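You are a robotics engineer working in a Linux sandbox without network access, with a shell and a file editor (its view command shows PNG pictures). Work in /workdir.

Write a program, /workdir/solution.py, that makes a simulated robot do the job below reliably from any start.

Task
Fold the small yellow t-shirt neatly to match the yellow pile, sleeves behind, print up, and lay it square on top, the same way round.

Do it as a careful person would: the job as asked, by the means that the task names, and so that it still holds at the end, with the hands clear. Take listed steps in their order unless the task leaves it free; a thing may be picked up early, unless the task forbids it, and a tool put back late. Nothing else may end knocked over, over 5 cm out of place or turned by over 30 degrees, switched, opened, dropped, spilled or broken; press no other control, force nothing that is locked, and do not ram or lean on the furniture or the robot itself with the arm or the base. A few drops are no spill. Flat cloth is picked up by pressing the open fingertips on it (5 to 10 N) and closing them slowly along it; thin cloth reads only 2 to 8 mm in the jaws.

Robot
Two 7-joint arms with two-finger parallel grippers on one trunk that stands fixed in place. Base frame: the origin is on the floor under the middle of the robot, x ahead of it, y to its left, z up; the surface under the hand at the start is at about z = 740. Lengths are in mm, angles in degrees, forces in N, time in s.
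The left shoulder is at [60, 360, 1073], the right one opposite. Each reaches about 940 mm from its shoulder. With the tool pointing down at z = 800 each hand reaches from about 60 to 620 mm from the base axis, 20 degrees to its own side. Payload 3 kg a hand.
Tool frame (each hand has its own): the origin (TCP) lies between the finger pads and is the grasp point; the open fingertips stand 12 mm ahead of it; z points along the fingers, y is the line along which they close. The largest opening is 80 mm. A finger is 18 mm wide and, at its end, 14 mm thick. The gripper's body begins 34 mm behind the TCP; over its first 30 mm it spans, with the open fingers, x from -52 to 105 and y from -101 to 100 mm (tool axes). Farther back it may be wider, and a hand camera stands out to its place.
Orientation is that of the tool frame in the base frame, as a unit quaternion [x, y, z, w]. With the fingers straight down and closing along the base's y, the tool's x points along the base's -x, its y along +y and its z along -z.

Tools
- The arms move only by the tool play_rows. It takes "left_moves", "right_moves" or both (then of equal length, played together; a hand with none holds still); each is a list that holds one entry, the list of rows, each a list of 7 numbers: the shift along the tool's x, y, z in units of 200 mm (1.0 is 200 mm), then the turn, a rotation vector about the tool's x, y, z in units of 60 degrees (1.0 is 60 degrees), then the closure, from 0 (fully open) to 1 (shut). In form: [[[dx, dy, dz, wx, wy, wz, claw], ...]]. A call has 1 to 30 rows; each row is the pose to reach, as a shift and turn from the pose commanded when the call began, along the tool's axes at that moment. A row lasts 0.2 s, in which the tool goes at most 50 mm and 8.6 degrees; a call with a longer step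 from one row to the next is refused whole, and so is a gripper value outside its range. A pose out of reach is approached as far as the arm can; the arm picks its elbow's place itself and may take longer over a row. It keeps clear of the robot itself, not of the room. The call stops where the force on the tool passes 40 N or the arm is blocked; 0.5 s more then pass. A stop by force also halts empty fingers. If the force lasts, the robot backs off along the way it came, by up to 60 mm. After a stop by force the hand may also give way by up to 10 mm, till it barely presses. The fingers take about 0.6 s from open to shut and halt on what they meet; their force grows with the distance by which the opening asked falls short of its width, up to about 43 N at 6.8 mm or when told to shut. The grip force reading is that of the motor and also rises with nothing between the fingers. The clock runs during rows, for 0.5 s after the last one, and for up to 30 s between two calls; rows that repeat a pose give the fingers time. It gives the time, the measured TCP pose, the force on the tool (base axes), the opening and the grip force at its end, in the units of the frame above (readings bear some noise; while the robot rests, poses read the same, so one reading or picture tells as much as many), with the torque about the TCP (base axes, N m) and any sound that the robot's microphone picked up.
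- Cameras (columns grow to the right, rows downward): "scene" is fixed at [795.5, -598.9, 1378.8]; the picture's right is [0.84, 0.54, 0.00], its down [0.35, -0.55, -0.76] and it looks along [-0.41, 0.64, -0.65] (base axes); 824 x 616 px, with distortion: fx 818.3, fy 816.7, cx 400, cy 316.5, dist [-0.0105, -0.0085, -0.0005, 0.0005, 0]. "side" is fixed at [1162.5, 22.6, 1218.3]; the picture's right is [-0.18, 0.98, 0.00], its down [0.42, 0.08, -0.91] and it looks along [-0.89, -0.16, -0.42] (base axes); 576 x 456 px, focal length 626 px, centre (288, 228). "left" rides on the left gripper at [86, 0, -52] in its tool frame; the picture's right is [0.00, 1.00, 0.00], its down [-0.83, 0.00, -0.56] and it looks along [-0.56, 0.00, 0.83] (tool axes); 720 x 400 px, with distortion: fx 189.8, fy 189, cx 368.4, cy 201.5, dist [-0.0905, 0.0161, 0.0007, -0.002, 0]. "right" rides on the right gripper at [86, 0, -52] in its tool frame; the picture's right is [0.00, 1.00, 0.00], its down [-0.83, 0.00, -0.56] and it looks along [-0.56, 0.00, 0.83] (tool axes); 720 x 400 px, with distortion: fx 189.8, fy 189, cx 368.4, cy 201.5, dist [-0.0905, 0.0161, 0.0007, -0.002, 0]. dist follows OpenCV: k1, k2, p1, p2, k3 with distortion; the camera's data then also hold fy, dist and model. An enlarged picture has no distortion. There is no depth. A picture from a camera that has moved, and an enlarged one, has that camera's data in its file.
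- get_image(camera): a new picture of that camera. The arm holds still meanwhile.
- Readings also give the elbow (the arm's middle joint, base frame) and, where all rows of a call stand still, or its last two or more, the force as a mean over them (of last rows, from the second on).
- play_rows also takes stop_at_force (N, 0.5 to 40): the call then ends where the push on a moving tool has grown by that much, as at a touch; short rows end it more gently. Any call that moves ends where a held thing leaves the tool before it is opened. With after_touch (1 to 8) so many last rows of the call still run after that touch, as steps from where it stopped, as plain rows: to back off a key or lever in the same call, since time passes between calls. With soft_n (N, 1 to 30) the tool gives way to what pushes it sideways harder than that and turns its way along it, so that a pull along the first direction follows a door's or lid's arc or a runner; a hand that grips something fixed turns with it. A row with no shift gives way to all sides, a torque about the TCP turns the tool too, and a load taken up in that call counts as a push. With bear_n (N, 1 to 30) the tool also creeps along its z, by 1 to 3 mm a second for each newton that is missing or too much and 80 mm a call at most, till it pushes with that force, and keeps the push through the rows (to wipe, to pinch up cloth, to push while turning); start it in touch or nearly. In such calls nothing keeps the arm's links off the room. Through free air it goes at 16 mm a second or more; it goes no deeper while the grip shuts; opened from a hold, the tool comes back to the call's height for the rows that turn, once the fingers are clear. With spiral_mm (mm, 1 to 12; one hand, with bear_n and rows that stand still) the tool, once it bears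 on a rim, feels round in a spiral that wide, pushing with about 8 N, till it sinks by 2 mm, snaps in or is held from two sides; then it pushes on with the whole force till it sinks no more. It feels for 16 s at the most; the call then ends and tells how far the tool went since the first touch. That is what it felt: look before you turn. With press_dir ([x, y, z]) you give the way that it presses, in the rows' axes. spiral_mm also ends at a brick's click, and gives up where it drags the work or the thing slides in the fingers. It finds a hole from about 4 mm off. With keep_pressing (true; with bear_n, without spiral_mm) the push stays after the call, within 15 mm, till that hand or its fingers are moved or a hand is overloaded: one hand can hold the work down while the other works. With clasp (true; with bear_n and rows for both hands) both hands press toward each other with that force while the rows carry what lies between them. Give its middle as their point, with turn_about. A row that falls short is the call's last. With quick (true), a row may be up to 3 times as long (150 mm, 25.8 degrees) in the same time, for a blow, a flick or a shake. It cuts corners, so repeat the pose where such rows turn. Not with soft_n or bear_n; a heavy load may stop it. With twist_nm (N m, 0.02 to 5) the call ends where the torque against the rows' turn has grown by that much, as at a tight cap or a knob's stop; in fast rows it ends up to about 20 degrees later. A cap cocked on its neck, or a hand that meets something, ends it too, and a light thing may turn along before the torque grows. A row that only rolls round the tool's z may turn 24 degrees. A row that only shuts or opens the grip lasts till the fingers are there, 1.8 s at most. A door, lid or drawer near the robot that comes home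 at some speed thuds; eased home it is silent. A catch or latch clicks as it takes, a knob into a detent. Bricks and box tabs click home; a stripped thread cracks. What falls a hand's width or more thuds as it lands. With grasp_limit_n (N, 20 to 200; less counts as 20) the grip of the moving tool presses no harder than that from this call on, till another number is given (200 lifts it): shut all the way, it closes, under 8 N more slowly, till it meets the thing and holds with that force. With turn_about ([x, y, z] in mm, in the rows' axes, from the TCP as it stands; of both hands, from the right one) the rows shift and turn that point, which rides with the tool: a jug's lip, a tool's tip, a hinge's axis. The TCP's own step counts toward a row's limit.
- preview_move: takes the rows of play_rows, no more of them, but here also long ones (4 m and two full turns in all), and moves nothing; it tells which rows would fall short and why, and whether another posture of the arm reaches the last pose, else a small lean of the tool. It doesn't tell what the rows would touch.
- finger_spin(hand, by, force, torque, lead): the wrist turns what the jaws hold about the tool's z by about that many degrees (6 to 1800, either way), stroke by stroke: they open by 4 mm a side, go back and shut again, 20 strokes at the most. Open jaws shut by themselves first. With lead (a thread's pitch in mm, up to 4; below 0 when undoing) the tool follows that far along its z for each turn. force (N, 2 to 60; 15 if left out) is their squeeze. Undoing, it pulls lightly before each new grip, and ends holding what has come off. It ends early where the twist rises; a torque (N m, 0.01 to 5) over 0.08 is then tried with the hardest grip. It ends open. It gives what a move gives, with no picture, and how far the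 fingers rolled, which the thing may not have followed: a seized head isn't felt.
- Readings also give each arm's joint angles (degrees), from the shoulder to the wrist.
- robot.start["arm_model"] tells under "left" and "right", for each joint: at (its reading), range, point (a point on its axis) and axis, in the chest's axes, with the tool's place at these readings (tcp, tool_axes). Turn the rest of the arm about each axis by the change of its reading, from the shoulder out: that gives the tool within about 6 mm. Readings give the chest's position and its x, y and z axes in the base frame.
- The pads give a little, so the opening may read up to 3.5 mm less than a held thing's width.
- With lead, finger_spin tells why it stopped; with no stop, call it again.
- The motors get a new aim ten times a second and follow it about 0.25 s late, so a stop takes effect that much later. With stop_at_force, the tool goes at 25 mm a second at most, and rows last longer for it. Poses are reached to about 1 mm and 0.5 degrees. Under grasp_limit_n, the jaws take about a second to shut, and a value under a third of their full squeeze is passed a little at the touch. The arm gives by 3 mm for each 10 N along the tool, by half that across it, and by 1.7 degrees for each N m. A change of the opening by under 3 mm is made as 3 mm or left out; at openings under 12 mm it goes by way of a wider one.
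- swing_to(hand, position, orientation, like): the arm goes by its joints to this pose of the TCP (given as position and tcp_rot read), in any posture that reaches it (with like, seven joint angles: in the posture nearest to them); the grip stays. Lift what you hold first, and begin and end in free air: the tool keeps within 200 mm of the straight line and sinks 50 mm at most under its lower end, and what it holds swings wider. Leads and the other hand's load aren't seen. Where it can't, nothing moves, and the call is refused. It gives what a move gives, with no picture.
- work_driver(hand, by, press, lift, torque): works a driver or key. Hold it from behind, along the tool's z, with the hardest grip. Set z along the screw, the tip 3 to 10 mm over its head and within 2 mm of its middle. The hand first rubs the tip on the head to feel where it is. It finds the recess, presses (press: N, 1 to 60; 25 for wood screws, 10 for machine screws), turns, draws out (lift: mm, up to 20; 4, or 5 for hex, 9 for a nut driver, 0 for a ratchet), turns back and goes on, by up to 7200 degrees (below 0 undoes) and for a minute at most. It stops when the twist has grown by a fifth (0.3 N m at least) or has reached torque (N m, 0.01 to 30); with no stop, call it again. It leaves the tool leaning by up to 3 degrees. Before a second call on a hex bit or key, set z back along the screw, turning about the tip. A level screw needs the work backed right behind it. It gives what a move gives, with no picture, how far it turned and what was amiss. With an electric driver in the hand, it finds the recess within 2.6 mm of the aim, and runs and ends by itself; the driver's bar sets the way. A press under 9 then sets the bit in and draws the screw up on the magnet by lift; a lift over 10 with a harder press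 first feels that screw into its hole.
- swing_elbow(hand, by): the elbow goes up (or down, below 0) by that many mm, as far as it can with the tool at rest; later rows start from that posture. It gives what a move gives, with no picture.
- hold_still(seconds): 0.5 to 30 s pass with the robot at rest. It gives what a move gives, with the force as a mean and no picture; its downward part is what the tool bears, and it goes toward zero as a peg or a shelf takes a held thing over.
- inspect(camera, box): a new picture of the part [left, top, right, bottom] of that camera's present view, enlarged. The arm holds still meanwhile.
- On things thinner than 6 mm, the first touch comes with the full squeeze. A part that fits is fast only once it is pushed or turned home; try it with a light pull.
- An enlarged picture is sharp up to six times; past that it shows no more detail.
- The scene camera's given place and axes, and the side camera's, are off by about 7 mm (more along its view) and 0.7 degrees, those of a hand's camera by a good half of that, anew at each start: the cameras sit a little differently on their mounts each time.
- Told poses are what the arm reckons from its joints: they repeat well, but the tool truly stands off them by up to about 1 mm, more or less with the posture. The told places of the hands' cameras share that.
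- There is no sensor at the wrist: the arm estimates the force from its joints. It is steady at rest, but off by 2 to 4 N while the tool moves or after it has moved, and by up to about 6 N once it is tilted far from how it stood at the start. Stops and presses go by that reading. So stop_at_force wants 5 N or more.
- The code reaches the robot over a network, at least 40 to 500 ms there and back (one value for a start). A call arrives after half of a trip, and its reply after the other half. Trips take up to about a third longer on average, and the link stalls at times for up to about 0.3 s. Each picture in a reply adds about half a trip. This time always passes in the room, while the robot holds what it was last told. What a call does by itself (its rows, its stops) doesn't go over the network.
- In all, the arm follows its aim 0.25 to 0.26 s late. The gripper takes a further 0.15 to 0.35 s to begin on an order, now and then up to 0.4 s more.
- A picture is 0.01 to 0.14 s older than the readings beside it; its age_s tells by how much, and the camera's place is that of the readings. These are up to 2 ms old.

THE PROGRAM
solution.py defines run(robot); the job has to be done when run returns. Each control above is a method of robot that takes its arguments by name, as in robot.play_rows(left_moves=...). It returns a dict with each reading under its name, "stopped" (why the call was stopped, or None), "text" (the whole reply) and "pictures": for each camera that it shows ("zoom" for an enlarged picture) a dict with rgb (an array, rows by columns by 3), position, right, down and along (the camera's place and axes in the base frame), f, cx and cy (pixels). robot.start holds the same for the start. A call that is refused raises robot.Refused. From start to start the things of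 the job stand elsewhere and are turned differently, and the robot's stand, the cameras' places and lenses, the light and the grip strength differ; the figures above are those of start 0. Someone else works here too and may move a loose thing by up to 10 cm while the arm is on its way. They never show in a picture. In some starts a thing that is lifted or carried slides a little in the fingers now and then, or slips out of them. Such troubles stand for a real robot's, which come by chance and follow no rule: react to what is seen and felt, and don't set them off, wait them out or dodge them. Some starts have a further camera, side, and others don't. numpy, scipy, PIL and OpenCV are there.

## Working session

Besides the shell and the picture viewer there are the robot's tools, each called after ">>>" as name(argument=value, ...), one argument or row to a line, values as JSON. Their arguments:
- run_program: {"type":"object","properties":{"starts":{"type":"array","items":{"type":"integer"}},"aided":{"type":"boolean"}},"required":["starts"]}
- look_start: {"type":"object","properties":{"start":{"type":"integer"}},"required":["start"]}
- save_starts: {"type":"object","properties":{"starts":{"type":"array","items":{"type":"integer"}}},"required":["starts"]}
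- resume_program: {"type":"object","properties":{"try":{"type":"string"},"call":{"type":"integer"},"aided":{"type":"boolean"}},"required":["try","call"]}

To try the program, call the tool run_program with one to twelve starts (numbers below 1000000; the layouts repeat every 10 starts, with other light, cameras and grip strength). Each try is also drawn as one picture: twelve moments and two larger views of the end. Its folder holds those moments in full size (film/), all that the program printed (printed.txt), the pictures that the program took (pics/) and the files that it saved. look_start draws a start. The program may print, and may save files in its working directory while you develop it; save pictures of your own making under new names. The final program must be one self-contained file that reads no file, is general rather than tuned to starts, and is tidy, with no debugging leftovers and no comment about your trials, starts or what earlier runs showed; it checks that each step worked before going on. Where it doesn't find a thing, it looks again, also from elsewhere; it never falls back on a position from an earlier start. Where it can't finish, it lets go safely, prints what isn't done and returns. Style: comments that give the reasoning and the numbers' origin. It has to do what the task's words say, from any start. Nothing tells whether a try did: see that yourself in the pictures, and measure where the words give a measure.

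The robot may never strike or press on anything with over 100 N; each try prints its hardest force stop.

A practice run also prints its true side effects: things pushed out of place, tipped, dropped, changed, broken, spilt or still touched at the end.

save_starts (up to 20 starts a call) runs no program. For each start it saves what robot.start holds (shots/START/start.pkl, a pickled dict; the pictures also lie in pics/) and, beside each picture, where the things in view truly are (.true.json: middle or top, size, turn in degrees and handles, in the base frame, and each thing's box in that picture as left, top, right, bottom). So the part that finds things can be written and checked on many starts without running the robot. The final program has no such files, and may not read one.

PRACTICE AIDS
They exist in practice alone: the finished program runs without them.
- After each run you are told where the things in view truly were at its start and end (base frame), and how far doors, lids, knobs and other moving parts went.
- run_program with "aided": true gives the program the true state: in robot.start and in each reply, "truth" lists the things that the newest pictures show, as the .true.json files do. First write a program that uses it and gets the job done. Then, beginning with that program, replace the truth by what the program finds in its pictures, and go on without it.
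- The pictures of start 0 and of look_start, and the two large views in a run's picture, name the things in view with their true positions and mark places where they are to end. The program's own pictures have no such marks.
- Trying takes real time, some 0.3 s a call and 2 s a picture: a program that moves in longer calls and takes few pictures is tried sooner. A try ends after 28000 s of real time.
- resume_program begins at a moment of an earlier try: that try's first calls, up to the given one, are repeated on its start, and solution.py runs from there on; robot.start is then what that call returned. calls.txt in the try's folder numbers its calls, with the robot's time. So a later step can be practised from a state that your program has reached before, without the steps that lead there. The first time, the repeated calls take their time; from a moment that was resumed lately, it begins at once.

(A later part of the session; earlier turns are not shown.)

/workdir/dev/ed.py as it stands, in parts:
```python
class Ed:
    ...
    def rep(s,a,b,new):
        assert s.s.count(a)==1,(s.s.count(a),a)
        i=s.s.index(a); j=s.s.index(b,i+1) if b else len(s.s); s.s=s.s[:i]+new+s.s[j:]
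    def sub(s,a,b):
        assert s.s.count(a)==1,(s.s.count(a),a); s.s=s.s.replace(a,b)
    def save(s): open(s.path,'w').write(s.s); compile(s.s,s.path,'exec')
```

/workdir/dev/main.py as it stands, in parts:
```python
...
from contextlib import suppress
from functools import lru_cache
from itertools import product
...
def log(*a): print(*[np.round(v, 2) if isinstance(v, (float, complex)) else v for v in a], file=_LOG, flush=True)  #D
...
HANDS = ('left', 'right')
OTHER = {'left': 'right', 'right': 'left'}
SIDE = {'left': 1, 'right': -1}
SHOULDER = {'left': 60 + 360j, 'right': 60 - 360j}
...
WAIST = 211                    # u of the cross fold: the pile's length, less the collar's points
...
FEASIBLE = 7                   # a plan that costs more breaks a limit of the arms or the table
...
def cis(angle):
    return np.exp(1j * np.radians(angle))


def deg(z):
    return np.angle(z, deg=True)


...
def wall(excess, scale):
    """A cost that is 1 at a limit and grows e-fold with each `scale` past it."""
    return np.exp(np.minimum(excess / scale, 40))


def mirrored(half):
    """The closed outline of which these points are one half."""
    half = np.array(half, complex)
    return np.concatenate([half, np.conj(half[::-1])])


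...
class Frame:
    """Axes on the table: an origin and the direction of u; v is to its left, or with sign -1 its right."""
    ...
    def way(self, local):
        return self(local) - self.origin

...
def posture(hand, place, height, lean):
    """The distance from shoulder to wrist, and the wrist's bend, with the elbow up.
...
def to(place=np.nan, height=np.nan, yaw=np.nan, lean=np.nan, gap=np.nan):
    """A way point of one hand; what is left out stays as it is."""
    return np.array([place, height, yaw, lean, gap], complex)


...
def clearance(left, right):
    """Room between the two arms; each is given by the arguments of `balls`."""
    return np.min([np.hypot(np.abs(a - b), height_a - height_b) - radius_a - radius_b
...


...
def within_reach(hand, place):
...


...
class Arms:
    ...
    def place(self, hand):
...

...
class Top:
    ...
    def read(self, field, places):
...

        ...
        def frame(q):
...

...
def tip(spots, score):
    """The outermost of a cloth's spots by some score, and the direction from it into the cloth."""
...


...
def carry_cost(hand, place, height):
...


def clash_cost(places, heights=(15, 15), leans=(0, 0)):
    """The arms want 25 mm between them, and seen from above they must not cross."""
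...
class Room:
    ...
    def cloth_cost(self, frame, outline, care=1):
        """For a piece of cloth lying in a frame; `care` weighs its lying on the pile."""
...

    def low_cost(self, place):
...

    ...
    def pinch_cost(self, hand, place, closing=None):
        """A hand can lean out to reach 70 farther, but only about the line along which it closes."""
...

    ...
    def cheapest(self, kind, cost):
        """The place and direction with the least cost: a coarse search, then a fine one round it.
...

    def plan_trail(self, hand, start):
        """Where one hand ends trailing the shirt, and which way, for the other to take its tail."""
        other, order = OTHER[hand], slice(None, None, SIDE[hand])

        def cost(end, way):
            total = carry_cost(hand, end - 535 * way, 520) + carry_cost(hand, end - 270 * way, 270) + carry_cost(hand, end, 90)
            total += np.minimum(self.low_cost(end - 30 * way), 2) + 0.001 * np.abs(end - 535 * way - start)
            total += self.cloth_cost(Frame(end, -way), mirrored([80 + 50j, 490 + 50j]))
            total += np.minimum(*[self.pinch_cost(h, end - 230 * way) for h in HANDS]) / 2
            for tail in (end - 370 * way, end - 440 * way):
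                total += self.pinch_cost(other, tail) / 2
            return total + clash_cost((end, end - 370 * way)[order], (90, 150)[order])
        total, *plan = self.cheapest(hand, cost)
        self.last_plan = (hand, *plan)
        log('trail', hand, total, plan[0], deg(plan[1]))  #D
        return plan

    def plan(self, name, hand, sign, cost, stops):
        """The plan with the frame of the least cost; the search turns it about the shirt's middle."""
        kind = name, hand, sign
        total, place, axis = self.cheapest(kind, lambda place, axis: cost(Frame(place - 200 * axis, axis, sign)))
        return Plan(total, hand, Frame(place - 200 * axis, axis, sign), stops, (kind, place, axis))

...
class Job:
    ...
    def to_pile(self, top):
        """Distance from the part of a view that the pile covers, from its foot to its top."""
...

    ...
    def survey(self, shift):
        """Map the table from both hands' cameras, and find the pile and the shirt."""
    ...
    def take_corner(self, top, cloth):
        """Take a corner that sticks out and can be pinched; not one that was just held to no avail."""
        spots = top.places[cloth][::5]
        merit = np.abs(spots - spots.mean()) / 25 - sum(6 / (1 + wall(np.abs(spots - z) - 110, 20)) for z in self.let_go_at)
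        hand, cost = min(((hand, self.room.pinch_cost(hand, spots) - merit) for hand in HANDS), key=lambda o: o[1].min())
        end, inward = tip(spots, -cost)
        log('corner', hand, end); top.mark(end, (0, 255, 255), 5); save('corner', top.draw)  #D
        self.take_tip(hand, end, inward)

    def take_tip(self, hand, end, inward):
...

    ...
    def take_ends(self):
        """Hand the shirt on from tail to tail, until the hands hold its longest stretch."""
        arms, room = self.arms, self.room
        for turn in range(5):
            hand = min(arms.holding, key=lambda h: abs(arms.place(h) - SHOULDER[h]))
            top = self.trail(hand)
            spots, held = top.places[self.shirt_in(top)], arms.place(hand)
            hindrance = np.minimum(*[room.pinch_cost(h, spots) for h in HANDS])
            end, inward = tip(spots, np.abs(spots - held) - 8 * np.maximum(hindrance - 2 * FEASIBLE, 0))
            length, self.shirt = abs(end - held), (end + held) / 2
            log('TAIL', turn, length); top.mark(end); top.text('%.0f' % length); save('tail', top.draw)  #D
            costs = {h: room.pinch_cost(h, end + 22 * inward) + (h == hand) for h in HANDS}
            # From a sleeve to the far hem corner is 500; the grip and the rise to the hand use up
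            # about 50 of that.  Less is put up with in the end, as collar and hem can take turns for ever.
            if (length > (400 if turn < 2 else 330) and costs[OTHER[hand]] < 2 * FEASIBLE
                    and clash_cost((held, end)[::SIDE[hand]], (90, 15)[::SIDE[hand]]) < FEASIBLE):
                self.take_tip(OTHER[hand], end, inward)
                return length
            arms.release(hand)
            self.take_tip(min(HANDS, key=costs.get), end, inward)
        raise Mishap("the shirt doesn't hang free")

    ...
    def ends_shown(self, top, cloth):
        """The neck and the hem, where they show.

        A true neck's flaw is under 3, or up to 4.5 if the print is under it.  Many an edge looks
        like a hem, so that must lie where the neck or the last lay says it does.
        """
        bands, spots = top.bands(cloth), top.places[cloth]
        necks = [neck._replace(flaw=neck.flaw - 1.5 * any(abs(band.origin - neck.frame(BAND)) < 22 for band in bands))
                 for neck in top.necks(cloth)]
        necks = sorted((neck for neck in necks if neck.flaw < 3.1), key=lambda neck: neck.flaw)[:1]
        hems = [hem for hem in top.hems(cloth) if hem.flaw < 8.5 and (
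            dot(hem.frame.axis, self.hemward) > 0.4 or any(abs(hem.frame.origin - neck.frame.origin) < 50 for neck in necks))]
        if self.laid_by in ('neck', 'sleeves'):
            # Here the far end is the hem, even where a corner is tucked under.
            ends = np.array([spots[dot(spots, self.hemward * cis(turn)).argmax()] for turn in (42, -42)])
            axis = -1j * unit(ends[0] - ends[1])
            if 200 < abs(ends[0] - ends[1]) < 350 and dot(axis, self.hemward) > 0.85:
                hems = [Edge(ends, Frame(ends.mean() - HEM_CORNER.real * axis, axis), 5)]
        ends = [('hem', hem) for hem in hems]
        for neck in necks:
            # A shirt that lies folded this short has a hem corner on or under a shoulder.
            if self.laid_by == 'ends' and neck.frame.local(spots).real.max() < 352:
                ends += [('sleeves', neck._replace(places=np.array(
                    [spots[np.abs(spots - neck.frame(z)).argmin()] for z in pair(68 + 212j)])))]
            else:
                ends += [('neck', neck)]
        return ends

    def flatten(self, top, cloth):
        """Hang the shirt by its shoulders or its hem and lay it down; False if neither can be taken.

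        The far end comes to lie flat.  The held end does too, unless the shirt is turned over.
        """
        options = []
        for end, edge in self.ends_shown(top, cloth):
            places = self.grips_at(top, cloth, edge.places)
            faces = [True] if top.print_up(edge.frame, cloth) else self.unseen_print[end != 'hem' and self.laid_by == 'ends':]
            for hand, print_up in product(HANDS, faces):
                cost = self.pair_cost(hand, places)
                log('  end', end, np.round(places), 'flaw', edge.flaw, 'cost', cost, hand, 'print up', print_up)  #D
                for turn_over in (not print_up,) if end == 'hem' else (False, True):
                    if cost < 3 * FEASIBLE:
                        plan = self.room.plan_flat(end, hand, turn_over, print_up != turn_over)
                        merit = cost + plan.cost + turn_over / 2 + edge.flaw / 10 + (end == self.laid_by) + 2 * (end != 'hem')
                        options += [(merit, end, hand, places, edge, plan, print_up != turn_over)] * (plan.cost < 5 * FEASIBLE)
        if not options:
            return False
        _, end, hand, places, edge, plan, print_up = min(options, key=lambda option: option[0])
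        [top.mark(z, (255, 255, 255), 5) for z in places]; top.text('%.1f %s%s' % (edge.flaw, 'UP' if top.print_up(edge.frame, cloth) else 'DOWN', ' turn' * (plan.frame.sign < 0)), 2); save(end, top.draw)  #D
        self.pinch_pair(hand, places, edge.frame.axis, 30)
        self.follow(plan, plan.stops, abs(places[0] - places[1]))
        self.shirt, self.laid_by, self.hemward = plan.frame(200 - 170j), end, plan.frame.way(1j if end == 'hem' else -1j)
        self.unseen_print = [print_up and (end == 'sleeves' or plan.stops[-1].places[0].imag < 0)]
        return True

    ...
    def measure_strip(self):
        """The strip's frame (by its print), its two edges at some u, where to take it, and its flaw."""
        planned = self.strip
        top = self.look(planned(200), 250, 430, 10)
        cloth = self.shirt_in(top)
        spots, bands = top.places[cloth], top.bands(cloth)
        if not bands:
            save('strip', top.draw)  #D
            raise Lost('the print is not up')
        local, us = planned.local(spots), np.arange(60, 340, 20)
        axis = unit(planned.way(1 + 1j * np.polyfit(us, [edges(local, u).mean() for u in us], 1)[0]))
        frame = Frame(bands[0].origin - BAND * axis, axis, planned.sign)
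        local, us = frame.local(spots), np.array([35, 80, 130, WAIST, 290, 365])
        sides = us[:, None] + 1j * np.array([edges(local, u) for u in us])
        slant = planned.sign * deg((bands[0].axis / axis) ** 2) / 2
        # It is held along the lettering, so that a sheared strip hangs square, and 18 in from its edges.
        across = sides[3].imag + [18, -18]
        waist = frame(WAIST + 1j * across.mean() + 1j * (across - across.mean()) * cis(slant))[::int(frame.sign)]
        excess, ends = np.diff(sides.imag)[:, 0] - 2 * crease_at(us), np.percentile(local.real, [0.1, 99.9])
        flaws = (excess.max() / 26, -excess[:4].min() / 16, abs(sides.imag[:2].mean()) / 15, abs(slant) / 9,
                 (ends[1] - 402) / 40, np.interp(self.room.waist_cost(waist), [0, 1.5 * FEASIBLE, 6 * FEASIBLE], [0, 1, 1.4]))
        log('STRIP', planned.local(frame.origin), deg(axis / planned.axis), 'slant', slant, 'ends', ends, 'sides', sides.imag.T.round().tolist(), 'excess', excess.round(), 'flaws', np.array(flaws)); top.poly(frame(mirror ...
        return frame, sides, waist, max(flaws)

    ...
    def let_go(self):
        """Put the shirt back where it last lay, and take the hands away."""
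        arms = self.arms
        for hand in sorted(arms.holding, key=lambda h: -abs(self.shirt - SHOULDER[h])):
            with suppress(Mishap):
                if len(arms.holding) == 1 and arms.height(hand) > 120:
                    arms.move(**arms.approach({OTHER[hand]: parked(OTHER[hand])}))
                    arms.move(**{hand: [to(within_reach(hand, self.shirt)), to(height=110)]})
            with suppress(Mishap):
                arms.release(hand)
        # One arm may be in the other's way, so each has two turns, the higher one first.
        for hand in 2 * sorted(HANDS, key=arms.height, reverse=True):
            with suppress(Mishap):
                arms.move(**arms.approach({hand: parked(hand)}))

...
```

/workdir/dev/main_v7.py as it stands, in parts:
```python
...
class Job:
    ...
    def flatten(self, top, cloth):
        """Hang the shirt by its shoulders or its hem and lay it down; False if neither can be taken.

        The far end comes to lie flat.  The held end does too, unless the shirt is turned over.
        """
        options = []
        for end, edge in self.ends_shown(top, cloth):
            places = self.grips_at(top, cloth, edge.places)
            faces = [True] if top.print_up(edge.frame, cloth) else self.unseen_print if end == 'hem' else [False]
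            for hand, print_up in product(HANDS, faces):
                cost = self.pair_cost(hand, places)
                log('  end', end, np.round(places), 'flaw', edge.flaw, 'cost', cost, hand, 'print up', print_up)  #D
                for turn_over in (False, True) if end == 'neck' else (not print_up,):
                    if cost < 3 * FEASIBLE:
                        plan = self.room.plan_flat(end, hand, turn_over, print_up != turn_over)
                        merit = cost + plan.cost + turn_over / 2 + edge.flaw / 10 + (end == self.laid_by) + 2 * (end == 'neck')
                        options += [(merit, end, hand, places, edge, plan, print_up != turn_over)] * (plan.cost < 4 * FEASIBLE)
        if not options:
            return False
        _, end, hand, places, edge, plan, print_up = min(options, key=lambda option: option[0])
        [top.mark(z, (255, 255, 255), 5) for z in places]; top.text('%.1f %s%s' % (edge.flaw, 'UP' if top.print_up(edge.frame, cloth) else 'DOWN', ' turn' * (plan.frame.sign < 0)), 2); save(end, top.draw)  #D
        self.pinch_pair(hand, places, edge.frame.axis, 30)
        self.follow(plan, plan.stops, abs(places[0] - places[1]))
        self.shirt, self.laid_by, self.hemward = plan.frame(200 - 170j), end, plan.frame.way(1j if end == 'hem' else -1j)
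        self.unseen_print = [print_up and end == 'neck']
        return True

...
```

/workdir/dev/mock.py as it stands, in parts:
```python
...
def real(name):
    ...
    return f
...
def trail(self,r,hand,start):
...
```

View /workdir/w/m.png

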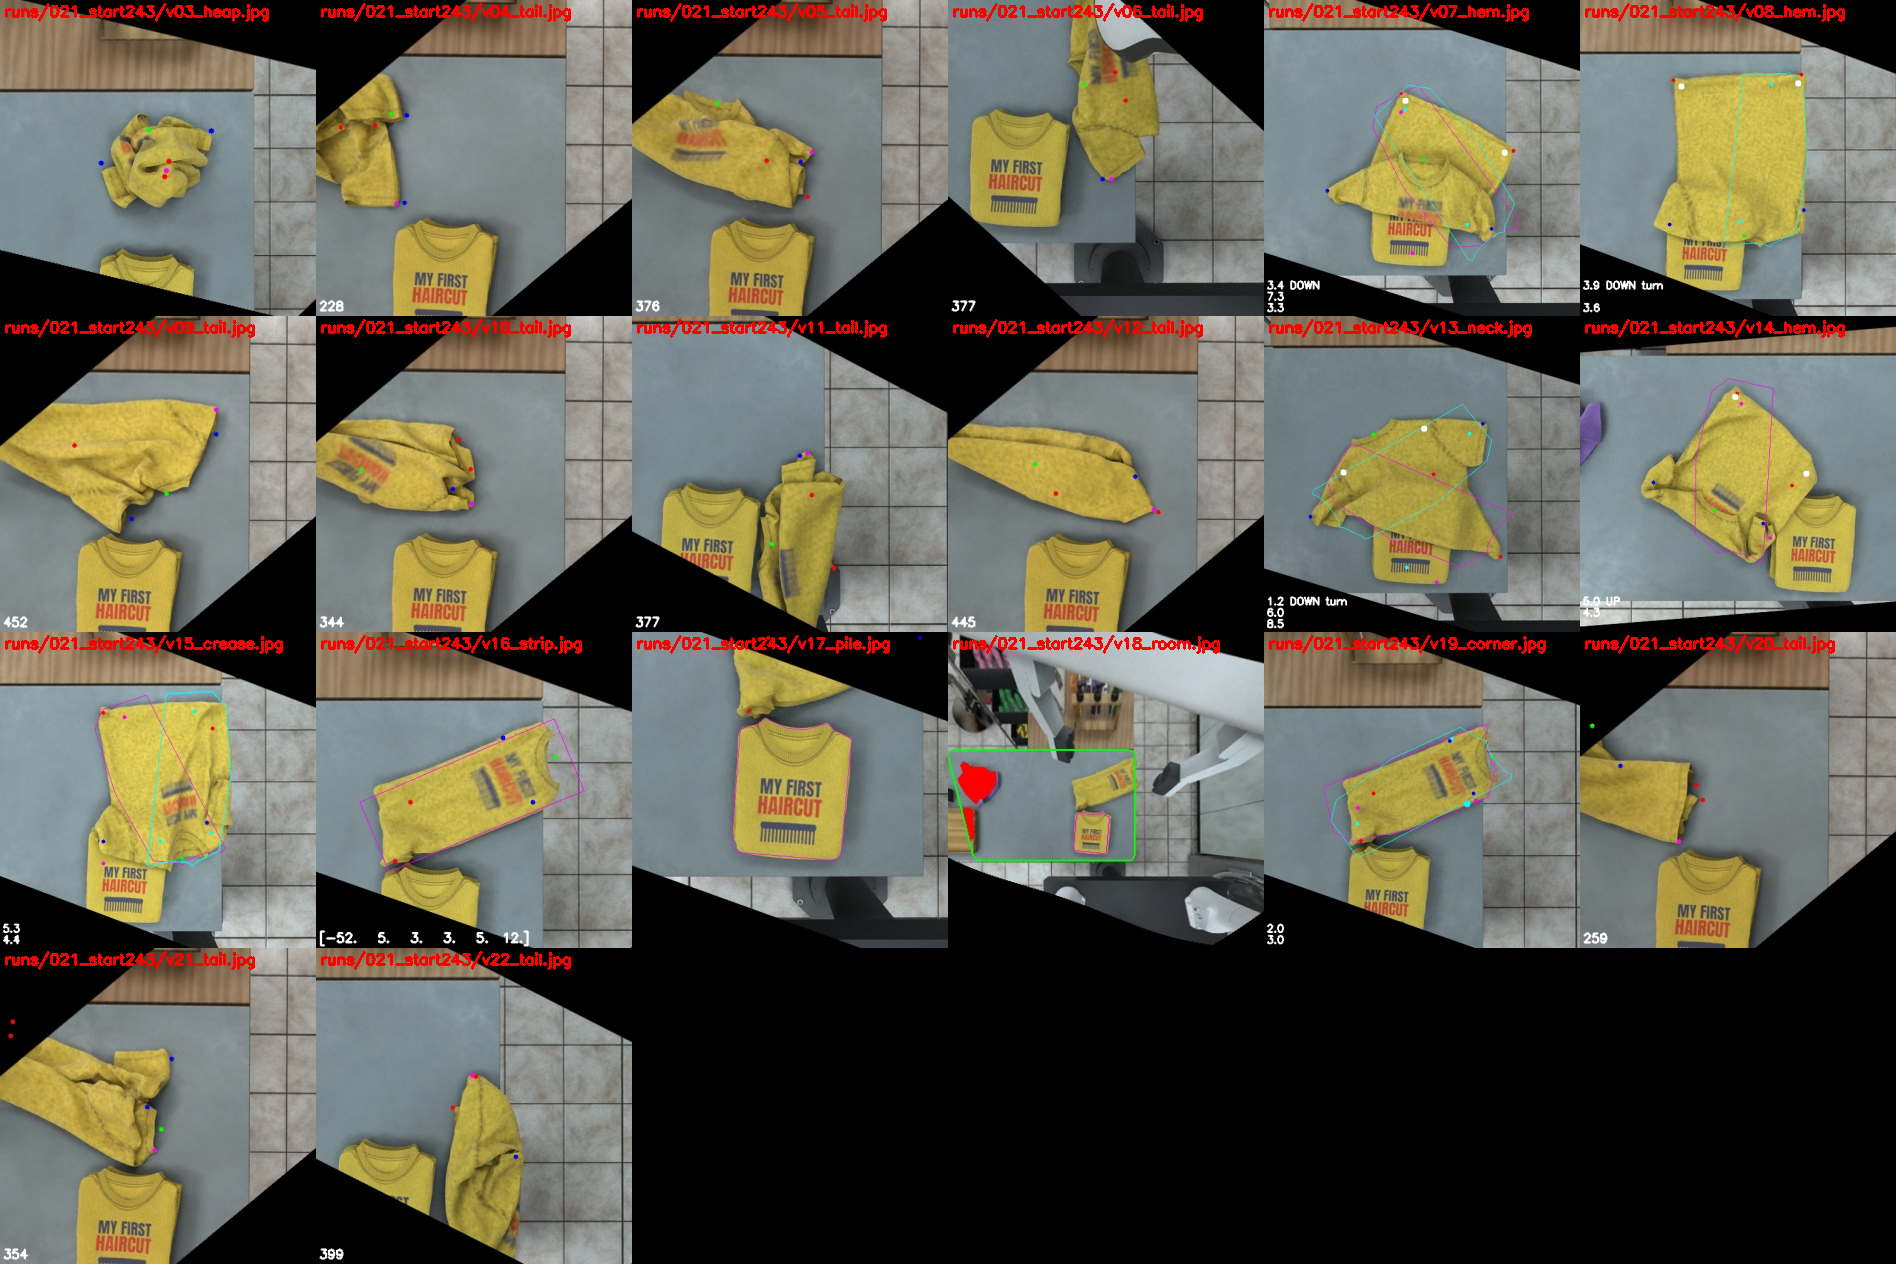

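```bash
cd /workdir; for d in runs/02[01]_start*; do awk -v d=$d '/^waist cost/{f=1} f&&/(2[0-9]|1[5-9]) rows/{a[++n]=$0} /^END|^MISHAP/{if(f){print d; print a[n-1]; print a[n]; exit}}' $d/log.txt | sed -E 's/w[0-9.]+ F\[[^]]*\] //g; s/ +/ /g' | tr '\n' ' ' | cut -c6-260; echo; done | grep -v '^$'; grep -n "" runs/021_start244/calls.txt | awk -F'[ ,]+' '1' | sed -n '/25[4-9]\.\|26[0-9]\.\|27[0-7]\./p' | cut -c1-200 | head
```

```text
020_start220  t=286.0 (18 rows) L [ 506. -95. 1045.] y-86 j3 10 e14 R [ 515. -223. 1042.] y94 j3 33 e37  t=292.8 (23 rows) L [ 275. -112. 932.] y-86 j3 16 e1 R [ 284. -240. 930.] y94 j3 34 e125 
020_start221  t=208.9 (18 rows) L [ 513. 12. 1044.] y-94 j3 82 e34 R [ 506. -111. 1044.] y86 j3 15 e10  t=215.6 (23 rows) L [282. 28. 932.] y-94 j3 129 e93 R [275. -98. 932.] y86 j3 27 e68 
020_start222  t=224.8 (18 rows) L [ 502. 62. 1045.] y-95 j3 11 e0 R [ 491. -70. 1043.] y85 j3 8 e4  t=233.4 (23 rows) L [272. 84. 932.] y-95 j3 -31 e70 R [262. -51. 930.] y85 j3 30 e60 
020_start223   
020_start224  t=216.8 (18 rows) L [ 515. 57. 1043.] y-94 j3 10 e3 R [ 507. -67. 1043.] y86 j3 10 e1  t=225.3 (23 rows) L [285. 72. 931.] y-94 j3 149 e67 R [277. -53. 931.] y86 j3 30 e57 
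020_start225  t=398.6 (18 rows) L [ 549. 14. 1046.] y-84 j3 9 e10 R [ 560. -105. 1045.] y96 j3 11 e-9  t=405.0 (23 rows) L [320. -12. 934.] y-84 j3 45 e-37 R [ 330. -131. 933.] y96 j3 23 e53 
020_start227  t=218.8 (17 rows) L [ 504. -170. 1043.] y-90 j3 8 e20 R [ 502. -292. 1044.] y90 j3 -46 e-90  t=226.1 (23 rows) L [ 273. -169. 933.] y-90 j3 13 e11 R [ 272. -292. 932.] y90 j3 -40 e-105 
020_start228   
020_start229  t=173.3 (17 rows) L [ 508. -134. 1044.] y-87 j3 11 e20 R [ 514. -242. 1044.] y93 j3 -39 e-59  t=180.0 (23 rows) L [ 278. -148. 933.] y-87 j3 14 e8 R [ 284. -253. 932.] y93 j3 -30 e-71 
020_start233  t=347.6 (15 rows) L [ 553. 294. 1044.] y-93 j3 12 e-2 R [ 548. 172. 1045.] y87 j3 24 e-49  t=353.9 (23 rows) L [322. 304. 933.] y-93 j3 10 e-43 R [317. 183. 934.] y87 j3 25 e-34 
020_start236  t=253.5 (17 rows) L [ 603. -110. 1045.] y-139 j3 52 e115 R [ 514. -187. 1044.] y41 j3 0 e1  t=261.9 (23 rows) L [452. 64. 932.] y-139 j3 78 e142 R [362. -13. 932.] y41 j3 -102 e89 
021_start241  t=204.6 (18 rows) L [ 519. 8. 1045.] y-93 j3 12 e8 R [ 512. -110. 1044.] y87 j3 16 e9  t=213.2 (23 rows) L [288. 19. 934.] y-93 j3 106 e163 R [281. -99. 933.] y87 j3 30 e76 
021_start242  t=236.7 (18 rows) L [ 499. 55. 1043.] y-95 j3 12 e-0 R [ 489. -72. 1044.] y85 j3 5 e3  t=246.5 (23 rows) L [270. 78. 932.] y-95 j3 -26 e59 R [259. -52. 931.] y85 j3 32 e65 
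021_start244  t=269.8 (18 rows) L [ 522. 62. 1044.] y-93 j3 12 e4 R [ 515. -67. 1044.] y87 j3 11 e1  t=276.0 (23 rows) L [346. 72. 845.] y-93 j3 75 e84 R [339. -57. 846.] y87 j3 25 e-14 
021_start245  t=285.3 (18 rows) L [ 548. 13. 1044.] y-84 j3 9 e10 R [ 561. -106. 1044.] y96 j3 25 e-12  t=292.4 (23 rows) L [319. -13. 932.] y-84 j3 50 e-42 R [ 332. -132. 933.] y96 j3 37 e89 
021_start246  t=245.8 (17 rows) L [ 592. -114. 1044.] y-139 j3 55 e122 R [ 508. -188. 1045.] y41 j3 2 e4  t=253.0 (23 rows) L [442. 61. 932.] y-139 j3 81 e160 R [358. -14. 932.] y41 j3 -102 e97 
021_start247  t=223.2 (18 rows) L [ 500. -179. 1045.] y-90 j3 42 e76 R [ 501. -290. 1043.] y90 j3 -3 e-4  t=229.2 (23 rows) L [ 269. -178. 931.] y-90 j3 43 e57 R [ 269. -288. 932.] y90 j3 -1 e19 
021_start248  t=211.1 (18 rows) L [ 479. 89. 1043.] y-87 j3 60 e-104 R [ 486. -28. 1044.] y93 j3 14 e0  t=224.5 (23 rows) L [248. 77. 931.] y-87 j3 96 e122 R [255. -41. 933.] y93 j3 152 e-56 
021_start253  t=185.7 (15 rows) L [ 552. 280. 1045.] y-94 j3 -4 e8 R [ 544. 166. 1044.] y86 j3 17 e-36  t=193.0 (23 rows) L [323. 299. 932.] y-94 j3 -3 e-8 R [314. 184. 932.] y86 j3 18 e-23 
021_start256  t=256.3 (17 rows) L [ 601. -110. 1043.] y-139 j3 44 e101 R [ 510. -188. 1045.] y41 j3 1 e2  t=264.1 (23 rows) L [448. 64. 931.] y-139 j3 70 e86 R [357. -15. 933.] y41 j3 -103 e98 
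021_start266  t=186.5 (17 rows) L [ 603. -111. 1043.] y-138 j3 66 e143 R [ 517. -185. 1044.] y42 j3 -2 e-4  t=195.4 (23 rows) L [448. 62. 931.] y-138 j3 84 e229 R [365. -13. 931.] y42 j3 -102 e88 
72:72 254.7 s swing_to
73:73 258.6 s swing_to
74:74 261.4 s play_rows
75:75 264.3 s play_rows
76:76 265.2 s play_rows
77:77 269.8 s play_rows
78:78 270.1 s get_image
79:79 270.5 s get_image
80:80 276.0 s play_rows
```

```bash
cd /workdir; cat > /tmp/p.py <<'EOF'
import sys; sys.path.insert(0,'/workdir/dev')
import os; os.chdir('/tmp')
from main import *
for name,o,ax in (('L8',359+22j,cis(183)),('L4',390+5j,cis(177)),('L1',388-41j,cis(177)),('L5',430-63j,cis(186)),('L0',382-171j,cis(184)),('L3',423+229j,cis(177)),('L6',472-56j,cis(131)),('L7',375-236j,cis(180))):
    P=Frame(o,ax); final=-1j*ax
    for extra in (0,10,20):
        out=[]
        for u,h in ((-112,209),(0,103),(86,32),(106,150)):
            s=''
            for hand in HANDS:
                pl=P(u)+SIDE[hand]*62*final; lean=-SIDE[hand]*22*final+extra*ax
                l,b=posture(hand,pl,42+h,lean); s+=' %s%3.0f/%3.0f'%(hand[0],l,b)
            room=clearance(*[(P(u)+SIDE[h_]*62*final,42+h,-SIDE[h_]*22*final+extra*ax) for h_ in HANDS])
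            out.append(s+' c%3.0f'%room)
        print(name,extra,' |'.join(out))
EOF
python3 /tmp/p.py; sed -n 1,3p runs/021_start244/calls.txt; ls runs/021_start244/film; ls runs/021_start244/*.jpg
```

```text
L8 0  l373/ 31 r411/ 32 c 74 | l268/  6 r305/  8 c 74 | l224/-18 r255/-13 c 74 | l194/ 12 r227/ 12 c 74
L8 10  l404/ 42 r442/ 44 c 74 | l294/ 18 r332/ 21 c 74 | l240/ -4 r275/  1 c 74 | l216/ 22 r251/ 22 c 74
L8 20  l436/ 53 r475/ 56 c 73 | l323/ 30 r362/ 33 c 73 | l263/  9 r299/ 14 c 73 | l240/ 30 r277/ 32 c 73
L4 0  l425/ 35 r411/ 32 c 74 | l314/ 11 r309/  8 c 74 | l257/-10 r262/-13 c 74 | l229/ 15 r234/ 11 c 74
L4 10  l458/ 47 r442/ 43 c 74 | l343/ 24 r334/ 20 c 74 | l279/  5 r280/ -0 c 74 | l256/ 26 r256/ 21 c 74
L4 20  l492/ 59 r474/ 55 c 73 | l375/ 37 r363/ 32 c 73 | l307/ 18 r303/ 12 c 73 | l285/ 36 r281/ 30 c 73
L1 0  l445/ 34 r391/ 33 c 74 | l340/ 11 r282/  9 c 74 | l287/ -9 r230/-14 c 74 | l261/ 13 r201/ 14 c 74
L1 10  l476/ 46 r424/ 45 c 74 | l367/ 23 r310/ 22 c 74 | l307/  4 r250/  0 c 74 | l285/ 23 r226/ 25 c 74
L1 20  l508/ 58 r457/ 56 c 73 | l397/ 35 r341/ 34 c 73 | l333/ 17 r276/ 14 c 73 | l311/ 33 r253/ 34 c 73
L5 0  l464/ 32 r448/ 40 c 74 | l371/  9 r328/ 18 c 74 | l328/ -9 r259/ -2 c 74 | l304/ 10 r232/ 23 c 74
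L5 10  l492/ 43 r484/ 53 c 74 | l394/ 20 r362/ 32 c 74 | l344/  2 r287/ 13 c 74 | l323/ 19 r265/ 34 c 74
L5 20  l521/ 54 r520/ 66 c 73 | l420/ 31 r398/ 45 c 73 | l365/ 14 r320/ 27 c 73 | l345/ 28 r300/ 45 c 73
L0 0  l495/ 31 r375/ 42 c 74 | l418/  9 r247/ 21 c 74 | l387/ -6 r176/ -2 c 74 | l367/ 10 r149/ 39 c 74
L0 10  l519/ 41 r412/ 54 c 74 | l436/ 19 r284/ 34 c 74 | l399/  3 r206/ 14 c 74 | l381/ 17 r187/ 47 c 74
L0 20  l544/ 51 r450/ 66 c 73 | l457/ 28 r321/ 46 c 73 | l415/ 12 r241/ 28 c 73 | l396/ 24 r224/ 55 c 73
L3 0  l409/ 46 r567/ 36 c 74 | l283/ 26 r490/ 16 c 74 | l206/  7 r455/  2 c 74 | l185/ 40 r437/ 15 c 74
L3 10  l447/ 59 r590/ 47 c 74 | l320/ 39 r508/ 25 c 74 | l239/ 22 r469/ 10 c 74 | l223/ 50 r451/ 22 c 74
L3 20  l485/ 71 r615/ 58 c 73 | l358/ 51 r529/ 35 c 73 | l276/ 35 r486/ 20 c 73 | l261/ 59 r468/ 29 c 73
L6 0  l642/ 69 r328/ 19 c 74 | l523/ 47 r293/ -4 c 74 | l445/ 33 r308/-17 c 74 | l427/ 47 r295/  5 c 74
L6 10  l679/ 85 r342/ 24 c 74 | l560/ 61 r297/ -1 c 74 | l480/ 47 r308/-18 c 74 | l464/ 59 r292/  3 c 74
L6 20  l717/108 r357/ 30 c 73 | l597/ 75 r305/  3 c 73 | l516/ 60 r310/-16 c 73 | l501/ 71 r291/  3 c 73
L7 0  l547/ 35 r357/ 44 c 74 | l471/ 14 r227/ 24 c 74 | l438/ -0 r155/  3 c 74 | l420/ 14 r132/ 50 c 74
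L7 10  l571/ 45 r395/ 56 c 74 | l489/ 23 r264/ 37 c 74 | l451/  8 r186/ 18 c 74 | l434/ 20 r170/ 55 c 74
L7 20  l595/ 55 r432/ 68 c 73 | l510/ 33 r303/ 48 c 73 | l467/ 17 r222/ 31 c 73 | l450/ 28 r207/ 61 c 73
1 1.7 s play_rows
2 2.0 s get_image
3 2.4 s get_image
00_0s.png
01_23s.png
02_55s.png
03_84s.png
04_123s.png
05_148s.png
06_190s.png
07_225s.png
08_270s.png
09_324s.png
10_416s.png
11_485s.png
runs/021_start244/v01_pile.jpg
runs/021_start244/v02_room.jpg
runs/021_start244/v03_heap.jpg
runs/021_start244/v04_tail.jpg
runs/021_start244/v05_tail.jpg
runs/021_start244/v06_hem.jpg
runs/021_start244/v07_neck.jpg
runs/021_start244/v08_hem.jpg
runs/021_start244/v09_crease.jpg
runs/021_start244/v10_strip.jpg
runs/021_start244/v11_pile.jpg
runs/021_start244/v12_scene.jpg
runs/021_start244/v13_side.jpg
runs/021_start244/v14_tail.jpg
runs/021_start244/v15_tail.jpg
runs/021_start244/v16_neck.jpg
runs/021_start244/v17_hem.jpg
runs/021_start244/v18_hem.jpg
```

```bash
cd /workdir; cat dev/ed.py | head -30; cat dev/mockall.sh; sed -n 1,200p dev/mock.py | cut -c1-220
```

```text
class Ed:
    def __init__(s,path='/workdir/dev/main.py'): s.path=path; s.s=open(path).read()
    def rep(s,a,b,new):
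        assert s.s.count(a)==1,(s.s.count(a),a)
        i=s.s.index(a); j=s.s.index(b,i+1) if b else len(s.s); s.s=s.s[:i]+new+s.s[j:]
    def sub(s,a,b):
        assert s.s.count(a)==1,(s.s.count(a),a); s.s=s.s.replace(a,b)
    def save(s): open(s.path,'w').write(s.s); compile(s.s,s.path,'exec')
for s in "$@"; do for fc in "0 1" "1 -1" "1 0"; do
python3 dev/mock.py $s $fc 2>&1 | tail -2 | tr '\n' ' ' | sed 's/The shirt lies folded on the pile./OK/' | cut -c1-150; echo -n " [$fc] "; grep -E "^(lay|waist|MISHAP|REDO)|REACH|room -" w/mock$s/log.txt | awk '/^lay/{printf "%s %s %s %s v%s s%s; ", $2,$3,substr($4,1,1),$7,$10,$12; next} {printf "%s; ", $0}' | cut -c1-330; done; done
"""Kinematic dry run: real survey pictures, drawn shirts."""
import sys, os, time; sys.path.insert(0,'/workdir/dev')
S=int(sys.argv[1]); FACE=int(sys.argv[2]); CASE=int(sys.argv[3])
os.makedirs(f'/workdir/w/mock{S}',exist_ok=True); os.chdir(f'/workdir/w/mock{S}'); os.system('rm -f *.jpg')
import numpy as np, cv2, pickle, vis
import main as M
from main import cis, deg, unit
from scipy.spatial.transform import Rotation as Rot
D=f'/workdir/runs/014_start{110+S%10}/pics/'; import glob; SV=sorted(f for f in glob.glob(D+'00[1-9]_*t.png'))[:4]; K=[0]
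class Robot:
    class Refused(Exception): pass
    def __init__(s):
        s.start=pickle.load(open(f'/workdir/shots/{S%10}/start.pkl','rb')); s.r={k:v for k,v in s.start.items() if k!='pictures'}; s.start=dict(s.r)
        s.polys=[]; s.real=True; s.tr=[]
    def play_rows(s,quick=False,**kw):
        r=dict(s.r); P={}
        for k,(rows,) in kw.items():
            h=k[:-6]; R=Rot.from_quat(r[h+'_tcp_rot']); p=np.array(r[h+'_position']); rows=np.array(rows); assert len(rows)<=30
            a=np.vstack([np.zeros(7),rows]); assert np.linalg.norm(np.diff(a[:,:3],axis=0),axis=1).max()*200<=50.01*(3 if quick else 1),(h,np.linalg.norm(np.diff(a[:,:3],axis=0),axis=1)*200)
            W=Rot.from_rotvec(a[:,3:6]*60,degrees=True); assert np.degrees((W[:-1].inv()*W[1:]).magnitude()).max()<8.6
            P[h]=(p+R.apply(rows[:,:3]*200),(R*W[1:]).as_matrix()[:,:,2])
            r[h+'_position']=list(P[h][0][-1]); r[h+'_tcp_rot']=list((R*W[-1]).as_quat()); r[h+'_width']=max(5,80*(1-rows[-1,6])); r[h+'_wrist_force']=[0,0,7]
        for h in M.HANDS:
            if h not in P: P[h]=(np.tile(r[h+'_position'],(len(rows),1)),np.tile(Rot.from_quat(r[h+'_tcp_rot']).as_matrix()[:,2],(len(rows),1)))
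        Z={}
        for h,(p,z) in P.items():
            lean=unit(z[:,0]+1j*z[:,1])*np.degrees(np.arccos(np.clip(-z[:,2],-1,1))); o=M.overstretch(h,p[:,0]+1j*p[:,1],p[:,2]-740,lean)
            if o.max()>10: M.log('   !!REACH',h,o.max(),p[o.argmax()])
            f=p-207*z; Z[h]=f[:,0]+1j*f[:,1]
        for h in M.HANDS: w=P[h][0][-1]-207*P[h][1][-1]; e=(complex(*w[:2])+M.SHOULDER[h])/2; r[h+'_elbow']=[e.real,e.imag,1380]
        r['t']+=.2*len(rows)+.7; s.r=r; return r
    def swing_elbow(s,hand,by): return s.r
    def swing_to(s,hand,position,orientation,like):
        r=dict(s.r); r[hand+'_position']=position; r[hand+'_tcp_rot']=orientation; r['t']+=3.5; s.r=r; return r
    def get_image(s,camera): K[0]+=1; return dict(pictures={camera:vis.load(SV[(K[0]-1)%4])})
    def inspect(s,camera,box):
        if s.real: return dict(pictures=dict(zoom=vis.load(D+s.real_name)))
        R=Rot.from_quat(s.r[camera+'_tcp_rot']).as_matrix(); A=R@M.CAMERA_AXES.T
        p=dict(position=np.array(s.r[camera+'_position'])+R@M.CAMERA_AT,right=A[:,0],down=A[:,1],along=A[:,2],f=300,cx=500,cy=400)
        im=np.full((800,1000,3),(125,138,142),np.uint8)
        for k_,(P,col) in enumerate(s.polys+PILE): cv2.fillPoly(im,[vis.project(p,np.column_stack([P.real,P.imag,np.full(len(P),744 if k_<len(s.polys) else 772)])).round().astype(np.int32)],col)
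        p['rgb']=im; return dict(pictures=dict(zoom=p))
rb=Robot(); Y=(200,175,50); RED=(220,90,50); BANDP=M.mirrored([108+50j,136+50j]); DRAW=[]
def wrap(cls,name,pre=None,post=None):
    f=getattr(cls,name)
    def g(self,*a,**k):
        if pre: pre(self,*a,**k)
        t=time.time(); r=f(self,*a,**k)
        if post: post(self,r,*a,**k)
        if time.time()-t>.4 and cls is M.Room: M.log('   cpu',name,time.time()-t)
        return r
    setattr(cls,name,g)
def real(name):
    def f(self,*a,**k): rb.real=True; rb.real_name=name
    return f
PILE=[]
def fake(self,*a,**k):
    rb.real=False
    if self.room: PILE[:]=[(self.room.pile(M.FOLDED),Y)]
import glob; ZN,ZH=[os.path.basename(f) for f in sorted(glob.glob(D+'*zoom.png'))[:2]]; wrap(M.Job,'find_pile',real(ZN),fake); wrap(M.Job,'take_heap',real(ZH),fake)
n=[0]
def trail(self,r,hand,start):
    end,way=r; n[0]+=1; L=240 if n[0]<2 else 435; rb.polys=[(end-way*np.array([0,L/2+70j,L,L/2-70j]),Y)]; DRAW.append((rb.polys[0][0],(255,255,255)))
wrap(M.Room,'plan_trail',None,trail)
st={}
def follow(self,plan,*more): st['plan']=plan
wrap(M.Job,'follow',follow)
def diag(self,r,length):
    st.pop('face',0); F=st['plan'].frame; a,b=M.SLEEVE_TIP,np.conj(M.HEM_CORNER); z=(M.along_outline(M.FLAT,5)-(a+b)/2)/unit(b-a)*.95
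    # the collar half is at negative imag; CASE mirrors along the line
    case=CASE*(-1)**st.setdefault('k',0); st['k']+=1
    f=lambda q:F(200+case*q.real+1j*q.imag)
    if CASE==0:
        z=(M.along_outline(M.FLAT,5)-90)*-1j; rb.polys=[(F(200+z[z.imag<0]),Y)]; DRAW.append((rb.polys[0][0],(0,0,255))); return
    rb.polys=[(f(z[z.imag<0]),Y),(f(np.conj(z[z.imag>0])),Y)]+[(f((BANDP-(a+b)/2)/unit(b-a)*.95),RED)]*FACE; DRAW.append((rb.polys[0][0],(0,0,255)))
wrap(M.Job,'lay_by_ends',None,diag)
def flat(self,r,*a):
    if not r: return
    P=st['plan']; end=self.laid_by; g=M.GRIPS[end].real; h=lambda z:P.frame(200+1j*(z-g if end=='hem' else g-z))
    st["face"]=st.get("face",FACE)!=(P.frame.sign<0); S=M.FLAT if end=='hem' else np.maximum(M.FLAT.real,45)+1j*M.FLAT.imag
    rb.polys=[(h(S),Y)]+[(h(BANDP),RED)]*st['face']; DRAW.append((rb.polys[0][0],(0,255,0) if end=='hem' else (255,0,0)))
wrap(M.Job,'flatten',None,flat)
def page(self,F,*a):
    if not F: return
    F=self.strip
    rb.polys=[(F(M.mirrored([-10+78j,402+78j])),Y),(F(BANDP),RED)]; DRAW.append((rb.polys[0][0],(0,255,255)))
wrap(M.Job,'drape',None,page); wrap(M.Room,'plan_lay')
M.Job.check_stack=lambda self:(0,np.array([-110,105]))
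if __name__!='__main__': raise SystemExit
J=[]; wrap(M.Job,'let_go',lambda self: J.append(self))
t=time.time(); M.run(rb); print(S,'cpu %.1f robot %.0f'%(time.time()-t,rb.r['t']))
m=J[0].room.map
for P,c in DRAW: m.poly(P,c)
cv2.imwrite('/workdir/w/plan_%d_%d_%d.png'%(S,FACE,CASE),cv2.resize(m.draw[100:275,60:260,::-1],None,fx=2,fy=2)); cv2.imwrite('plan.png',cv2.resize(m.draw[80:290,30:300,::-1],None,fx=2,fy=2))
```

```bash
cd /workdir; cat > /tmp/e.py <<'EOF'
from ed import Ed; e=Ed()
e.rep("    def plan_trail(self, hand, start):","    def plan(self, name",'''    def trail_cost(self, hand, end, way):
        """For one hand to trail the shirt this way to an end, so that the other can take its tail."""
        other, order = OTHER[hand], slice(None, None, SIDE[hand])
        total = carry_cost(hand, end - 535 * way, 520) + carry_cost(hand, end - 270 * way, 270) + carry_cost(hand, end, 90)
        total += np.minimum(self.low_cost(end - 30 * way), 2) + self.cloth_cost(Frame(end, -way), mirrored([80 + 50j, 490 + 50j]))
        # Its belly spreads by up to 130 to a side, and what hangs over the table's edge pulls the rest down.
        total += sum(wall(115 - self.map.read(self.to_edge, end - behind * way), 18) for behind in (170, 320))
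        total += np.minimum(*[self.pinch_cost(h, end - 230 * way) for h in HANDS]) / 2
        total += sum(self.pinch_cost(other, end - behind * way) for behind in (370, 440)) / 2
        return total + clash_cost((end, end - 370 * way)[order], (90, 150)[order])

    def plan_trail(self, hand, start):
        """Where a hand that lifts the shirt at `start` ends trailing it, and which way."""
        total, *plan = self.cheapest(
            hand, lambda end, way: self.trail_cost(hand, end, way) + np.abs(end - 535 * way - start) / 1000)
        self.last_plan = (hand, *plan)
        log('trail', hand, total, plan[0], deg(plan[1]))  #D
        return plan

    @lru_cache
    def handicap(self, hand):
        """The cost of this hand's best trail."""
        return self.cheapest(None, partial(self.trail_cost, hand))[0]

    def free_place(self, hand, near):
        """Where a hand can put the shirt down in a heap."""
        def cost(place, way):
            heap = self.cloth_cost(Frame(place, way), mirrored([-130 + 130j, 130 + 130j]))
            return heap + self.pinch_cost(hand, place) + np.abs(place - near) / 300
        return self.cheapest(None, cost)[1]

''')
e.sub("from functools import lru_cache","from functools import lru_cache, partial")
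e.sub("""        hand, cost = min(((hand, self.room.pinch_cost(hand, spots) - merit) for hand in HANDS), key=lambda o: o[1].min())
        end, inward = tip(spots, -cost)
""","""        costs = {hand: self.room.pinch_cost(hand, spots) + self.room.handicap(hand) - merit for hand in HANDS}
        hand = min(HANDS, key=lambda h: costs[h].min())
        end, inward = tip(spots, -costs[hand])
""")
e.sub("self.take_tip(min(HANDS, key=costs.get), end, inward)","self.take_tip(min(HANDS, key=lambda h: costs[h] + room.handicap(h)), end, inward)")
e.sub("            hand = min(arms.holding, key=lambda h: abs(arms.place(h) - SHOULDER[h]))\n","            hand = min(arms.holding, key=room.handicap)\n")
e.sub("""            # A shirt that lies folded this short has a hem corner on or under a shoulder.
            if self.laid_by == 'ends' and neck.frame.local(spots).real.max() < 352:
""","""            # A shirt that lies folded this short, and not hidden by the pile, has a hem corner at a shoulder.
            if self.laid_by == 'ends' and neck.frame.local(spots).real.max() < 352 and self.to_pile(top)[cloth].min() > 10:
""")
e.sub("* (plan.cost < 5 * FEASIBLE)","* (plan.cost < 4 * FEASIBLE)")
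e.sub("""        local, us = planned.local(spots), np.arange(60, 340, 20)
        axis""","""        # An end that hangs over the table's edge can't be measured.
        us = np.arange(35, 370, 5)
        us = us[(self.room.map.read(self.room.to_edge, planned(us[:, None] + [76j, -76j])).min(1) > 15) | (abs(us - WAIST) < 80)]
        local, first, last = planned.local(spots), us.min(), us.max()
        us = np.clip(np.arange(60, 340, 20), first, last)
        axis""")
e.sub("local, us = frame.local(spots), np.array([35, 80, 130, WAIST, 290, 365])","local, us = frame.local(spots), np.clip([35, 80, 130, WAIST, 290, 365], first, last)")
e.sub('''        """Put the shirt back where it last lay, and take the hands away."""''','''        """Put the shirt down near where it last lay, and take the hands away."""''')
e.sub("to(within_reach(hand, self.shirt)), to(height=110)","to(self.room.free_place(hand, self.shirt)), to(height=110)")
e.save()
EOF
PYTHONPATH=/workdir/dev python3 /tmp/e.py; cat > /tmp/h.py <<'EOF'
import sys
sys.argv=['x',sys.argv[1],'0','1']
src=open('/workdir/dev/mock.py').read().split("if __name__!='__main__'")[0]
exec(src)
j=M.Job(rb); j.survey(0)
for h in M.HANDS:
    t=time.time(); c=j.room.handicap(h); dt=time.time()-t; e,w=j.room.plan_trail(h,j.shirt); print(S,h,'%.1f %.1fs'%(c,dt),np.round(e),round(deg(w)),'free',np.round(j.room.free_place(h,j.shirt)),end=' | ')
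print()
EOF
for s in 40 41 42 43 44 45 46 47 48 49; do python3 /tmp/h.py $s; done
```

```text
40 left 0.1 0.3s (474+316j) 112 free (660-128j) | 40 right 0.1 0.2s (276+94j) 168 free (660-188j) | 
41 left 0.1 0.2s (456+424j) 118 free (666-80j) | 41 right 0.1 0.2s (726-146j) -64 free (666-80j) | 
42 left 0.1 0.2s (480+430j) 114 free (654+100j) | 42 right 0.2 0.2s (744-20j) -50 free (654+100j) | 
43 left 0.2 0.2s (684+526j) 86 free (702+202j) | 43 right 8.7 0.2s (834-26j) -52 free (678+148j) | 
44 left 0.1 0.2s (438+496j) 118 free (660+40j) | 44 right 0.2 0.2s (744-44j) -52 free (660+40j) | 
45 left 0.1 0.2s (516+394j) 114 free (702+22j) | 45 right 0.1 0.1s (786-68j) -50 free (696+22j) | 
46 left 0.2 0.1s (846+352j) 74 free (756+4j) | 46 right 0.1 0.1s (828-254j) -66 free (714-224j) | 
47 left 0.1 0.3s (438+274j) 114 free (648-158j) | 47 right 0.1 0.3s (276+58j) 166 free (654-266j) | 
48 left 0.0 0.2s (432+526j) 116 free (654+52j) | 48 right 0.1 0.2s (738-56j) -54 free (654+52j) | 
49 left 0.1 0.2s (456+340j) 114 free (654-110j) | 49 right 0.1 0.2s (276+88j) 168 free (654-110j) | 
```

```bash
cd /workdir; for d in runs/02[01]_start2?[36]; do echo -n "${d:5} "; grep -E "^(pile|lay )" $d/log.txt | awk '/^pile/{printf "[%s %s] ", $2,$3; next}{printf "%s%s ", substr($2,1,2), ($12!=0&&$2!="drape"?"s":"")}'; echo; done; cat runs/021_start243/printed.txt | tail -20 | cut -c1-250
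```

```text
020_start223 [(419.73+230.83j) 175.83] ens ens ens ens sls he ens sls he dr [(420+231.06j) 175.67] 
020_start226 [(468.68-57.54j) 130.64] ens ens he dr [(469.11-57.69j) 131.08] ens ens ens sls he dr dr 
020_start233 [(425.78+234.3j) 175.61] ens ens sls he he he he dr [(425.62+238.84j) 177.3] 
020_start236 [(476.18-54.45j) 130.98] ens ens sls he dr [(476.62-54.45j) 130.88] [(489.22-67.15j) 131.56] ens ens 
021_start243 [(425.2+229.11j) 176.05] en he he en nes he dr [(424.98+228.57j) 175.15] en 
021_start246 [(468.94-56.43j) 131.07] en ne en ne dr [(468.81-56.46j) 130.94] 
021_start253 [(423.04+232.79j) 176.1] en ne dr [(422.86+232.87j) 175.85] 
021_start256 [(472.74-56.1j) 131.45] en ne en ne dr [(472.65-55.73j) 131.41] 
021_start263 [(425.62+232.57j) 176.13] en sls he en en sls he ens ens he 
021_start266 [(476.79-56.62j) 131.47] en ne dr [(476.75-56.73j) 131.63] 
Starting over: the arms would meet
Starting over: the arms would meet
Starting over: the sides don't fold evenly
Not done: the shirt is not folded and on the pile.
```

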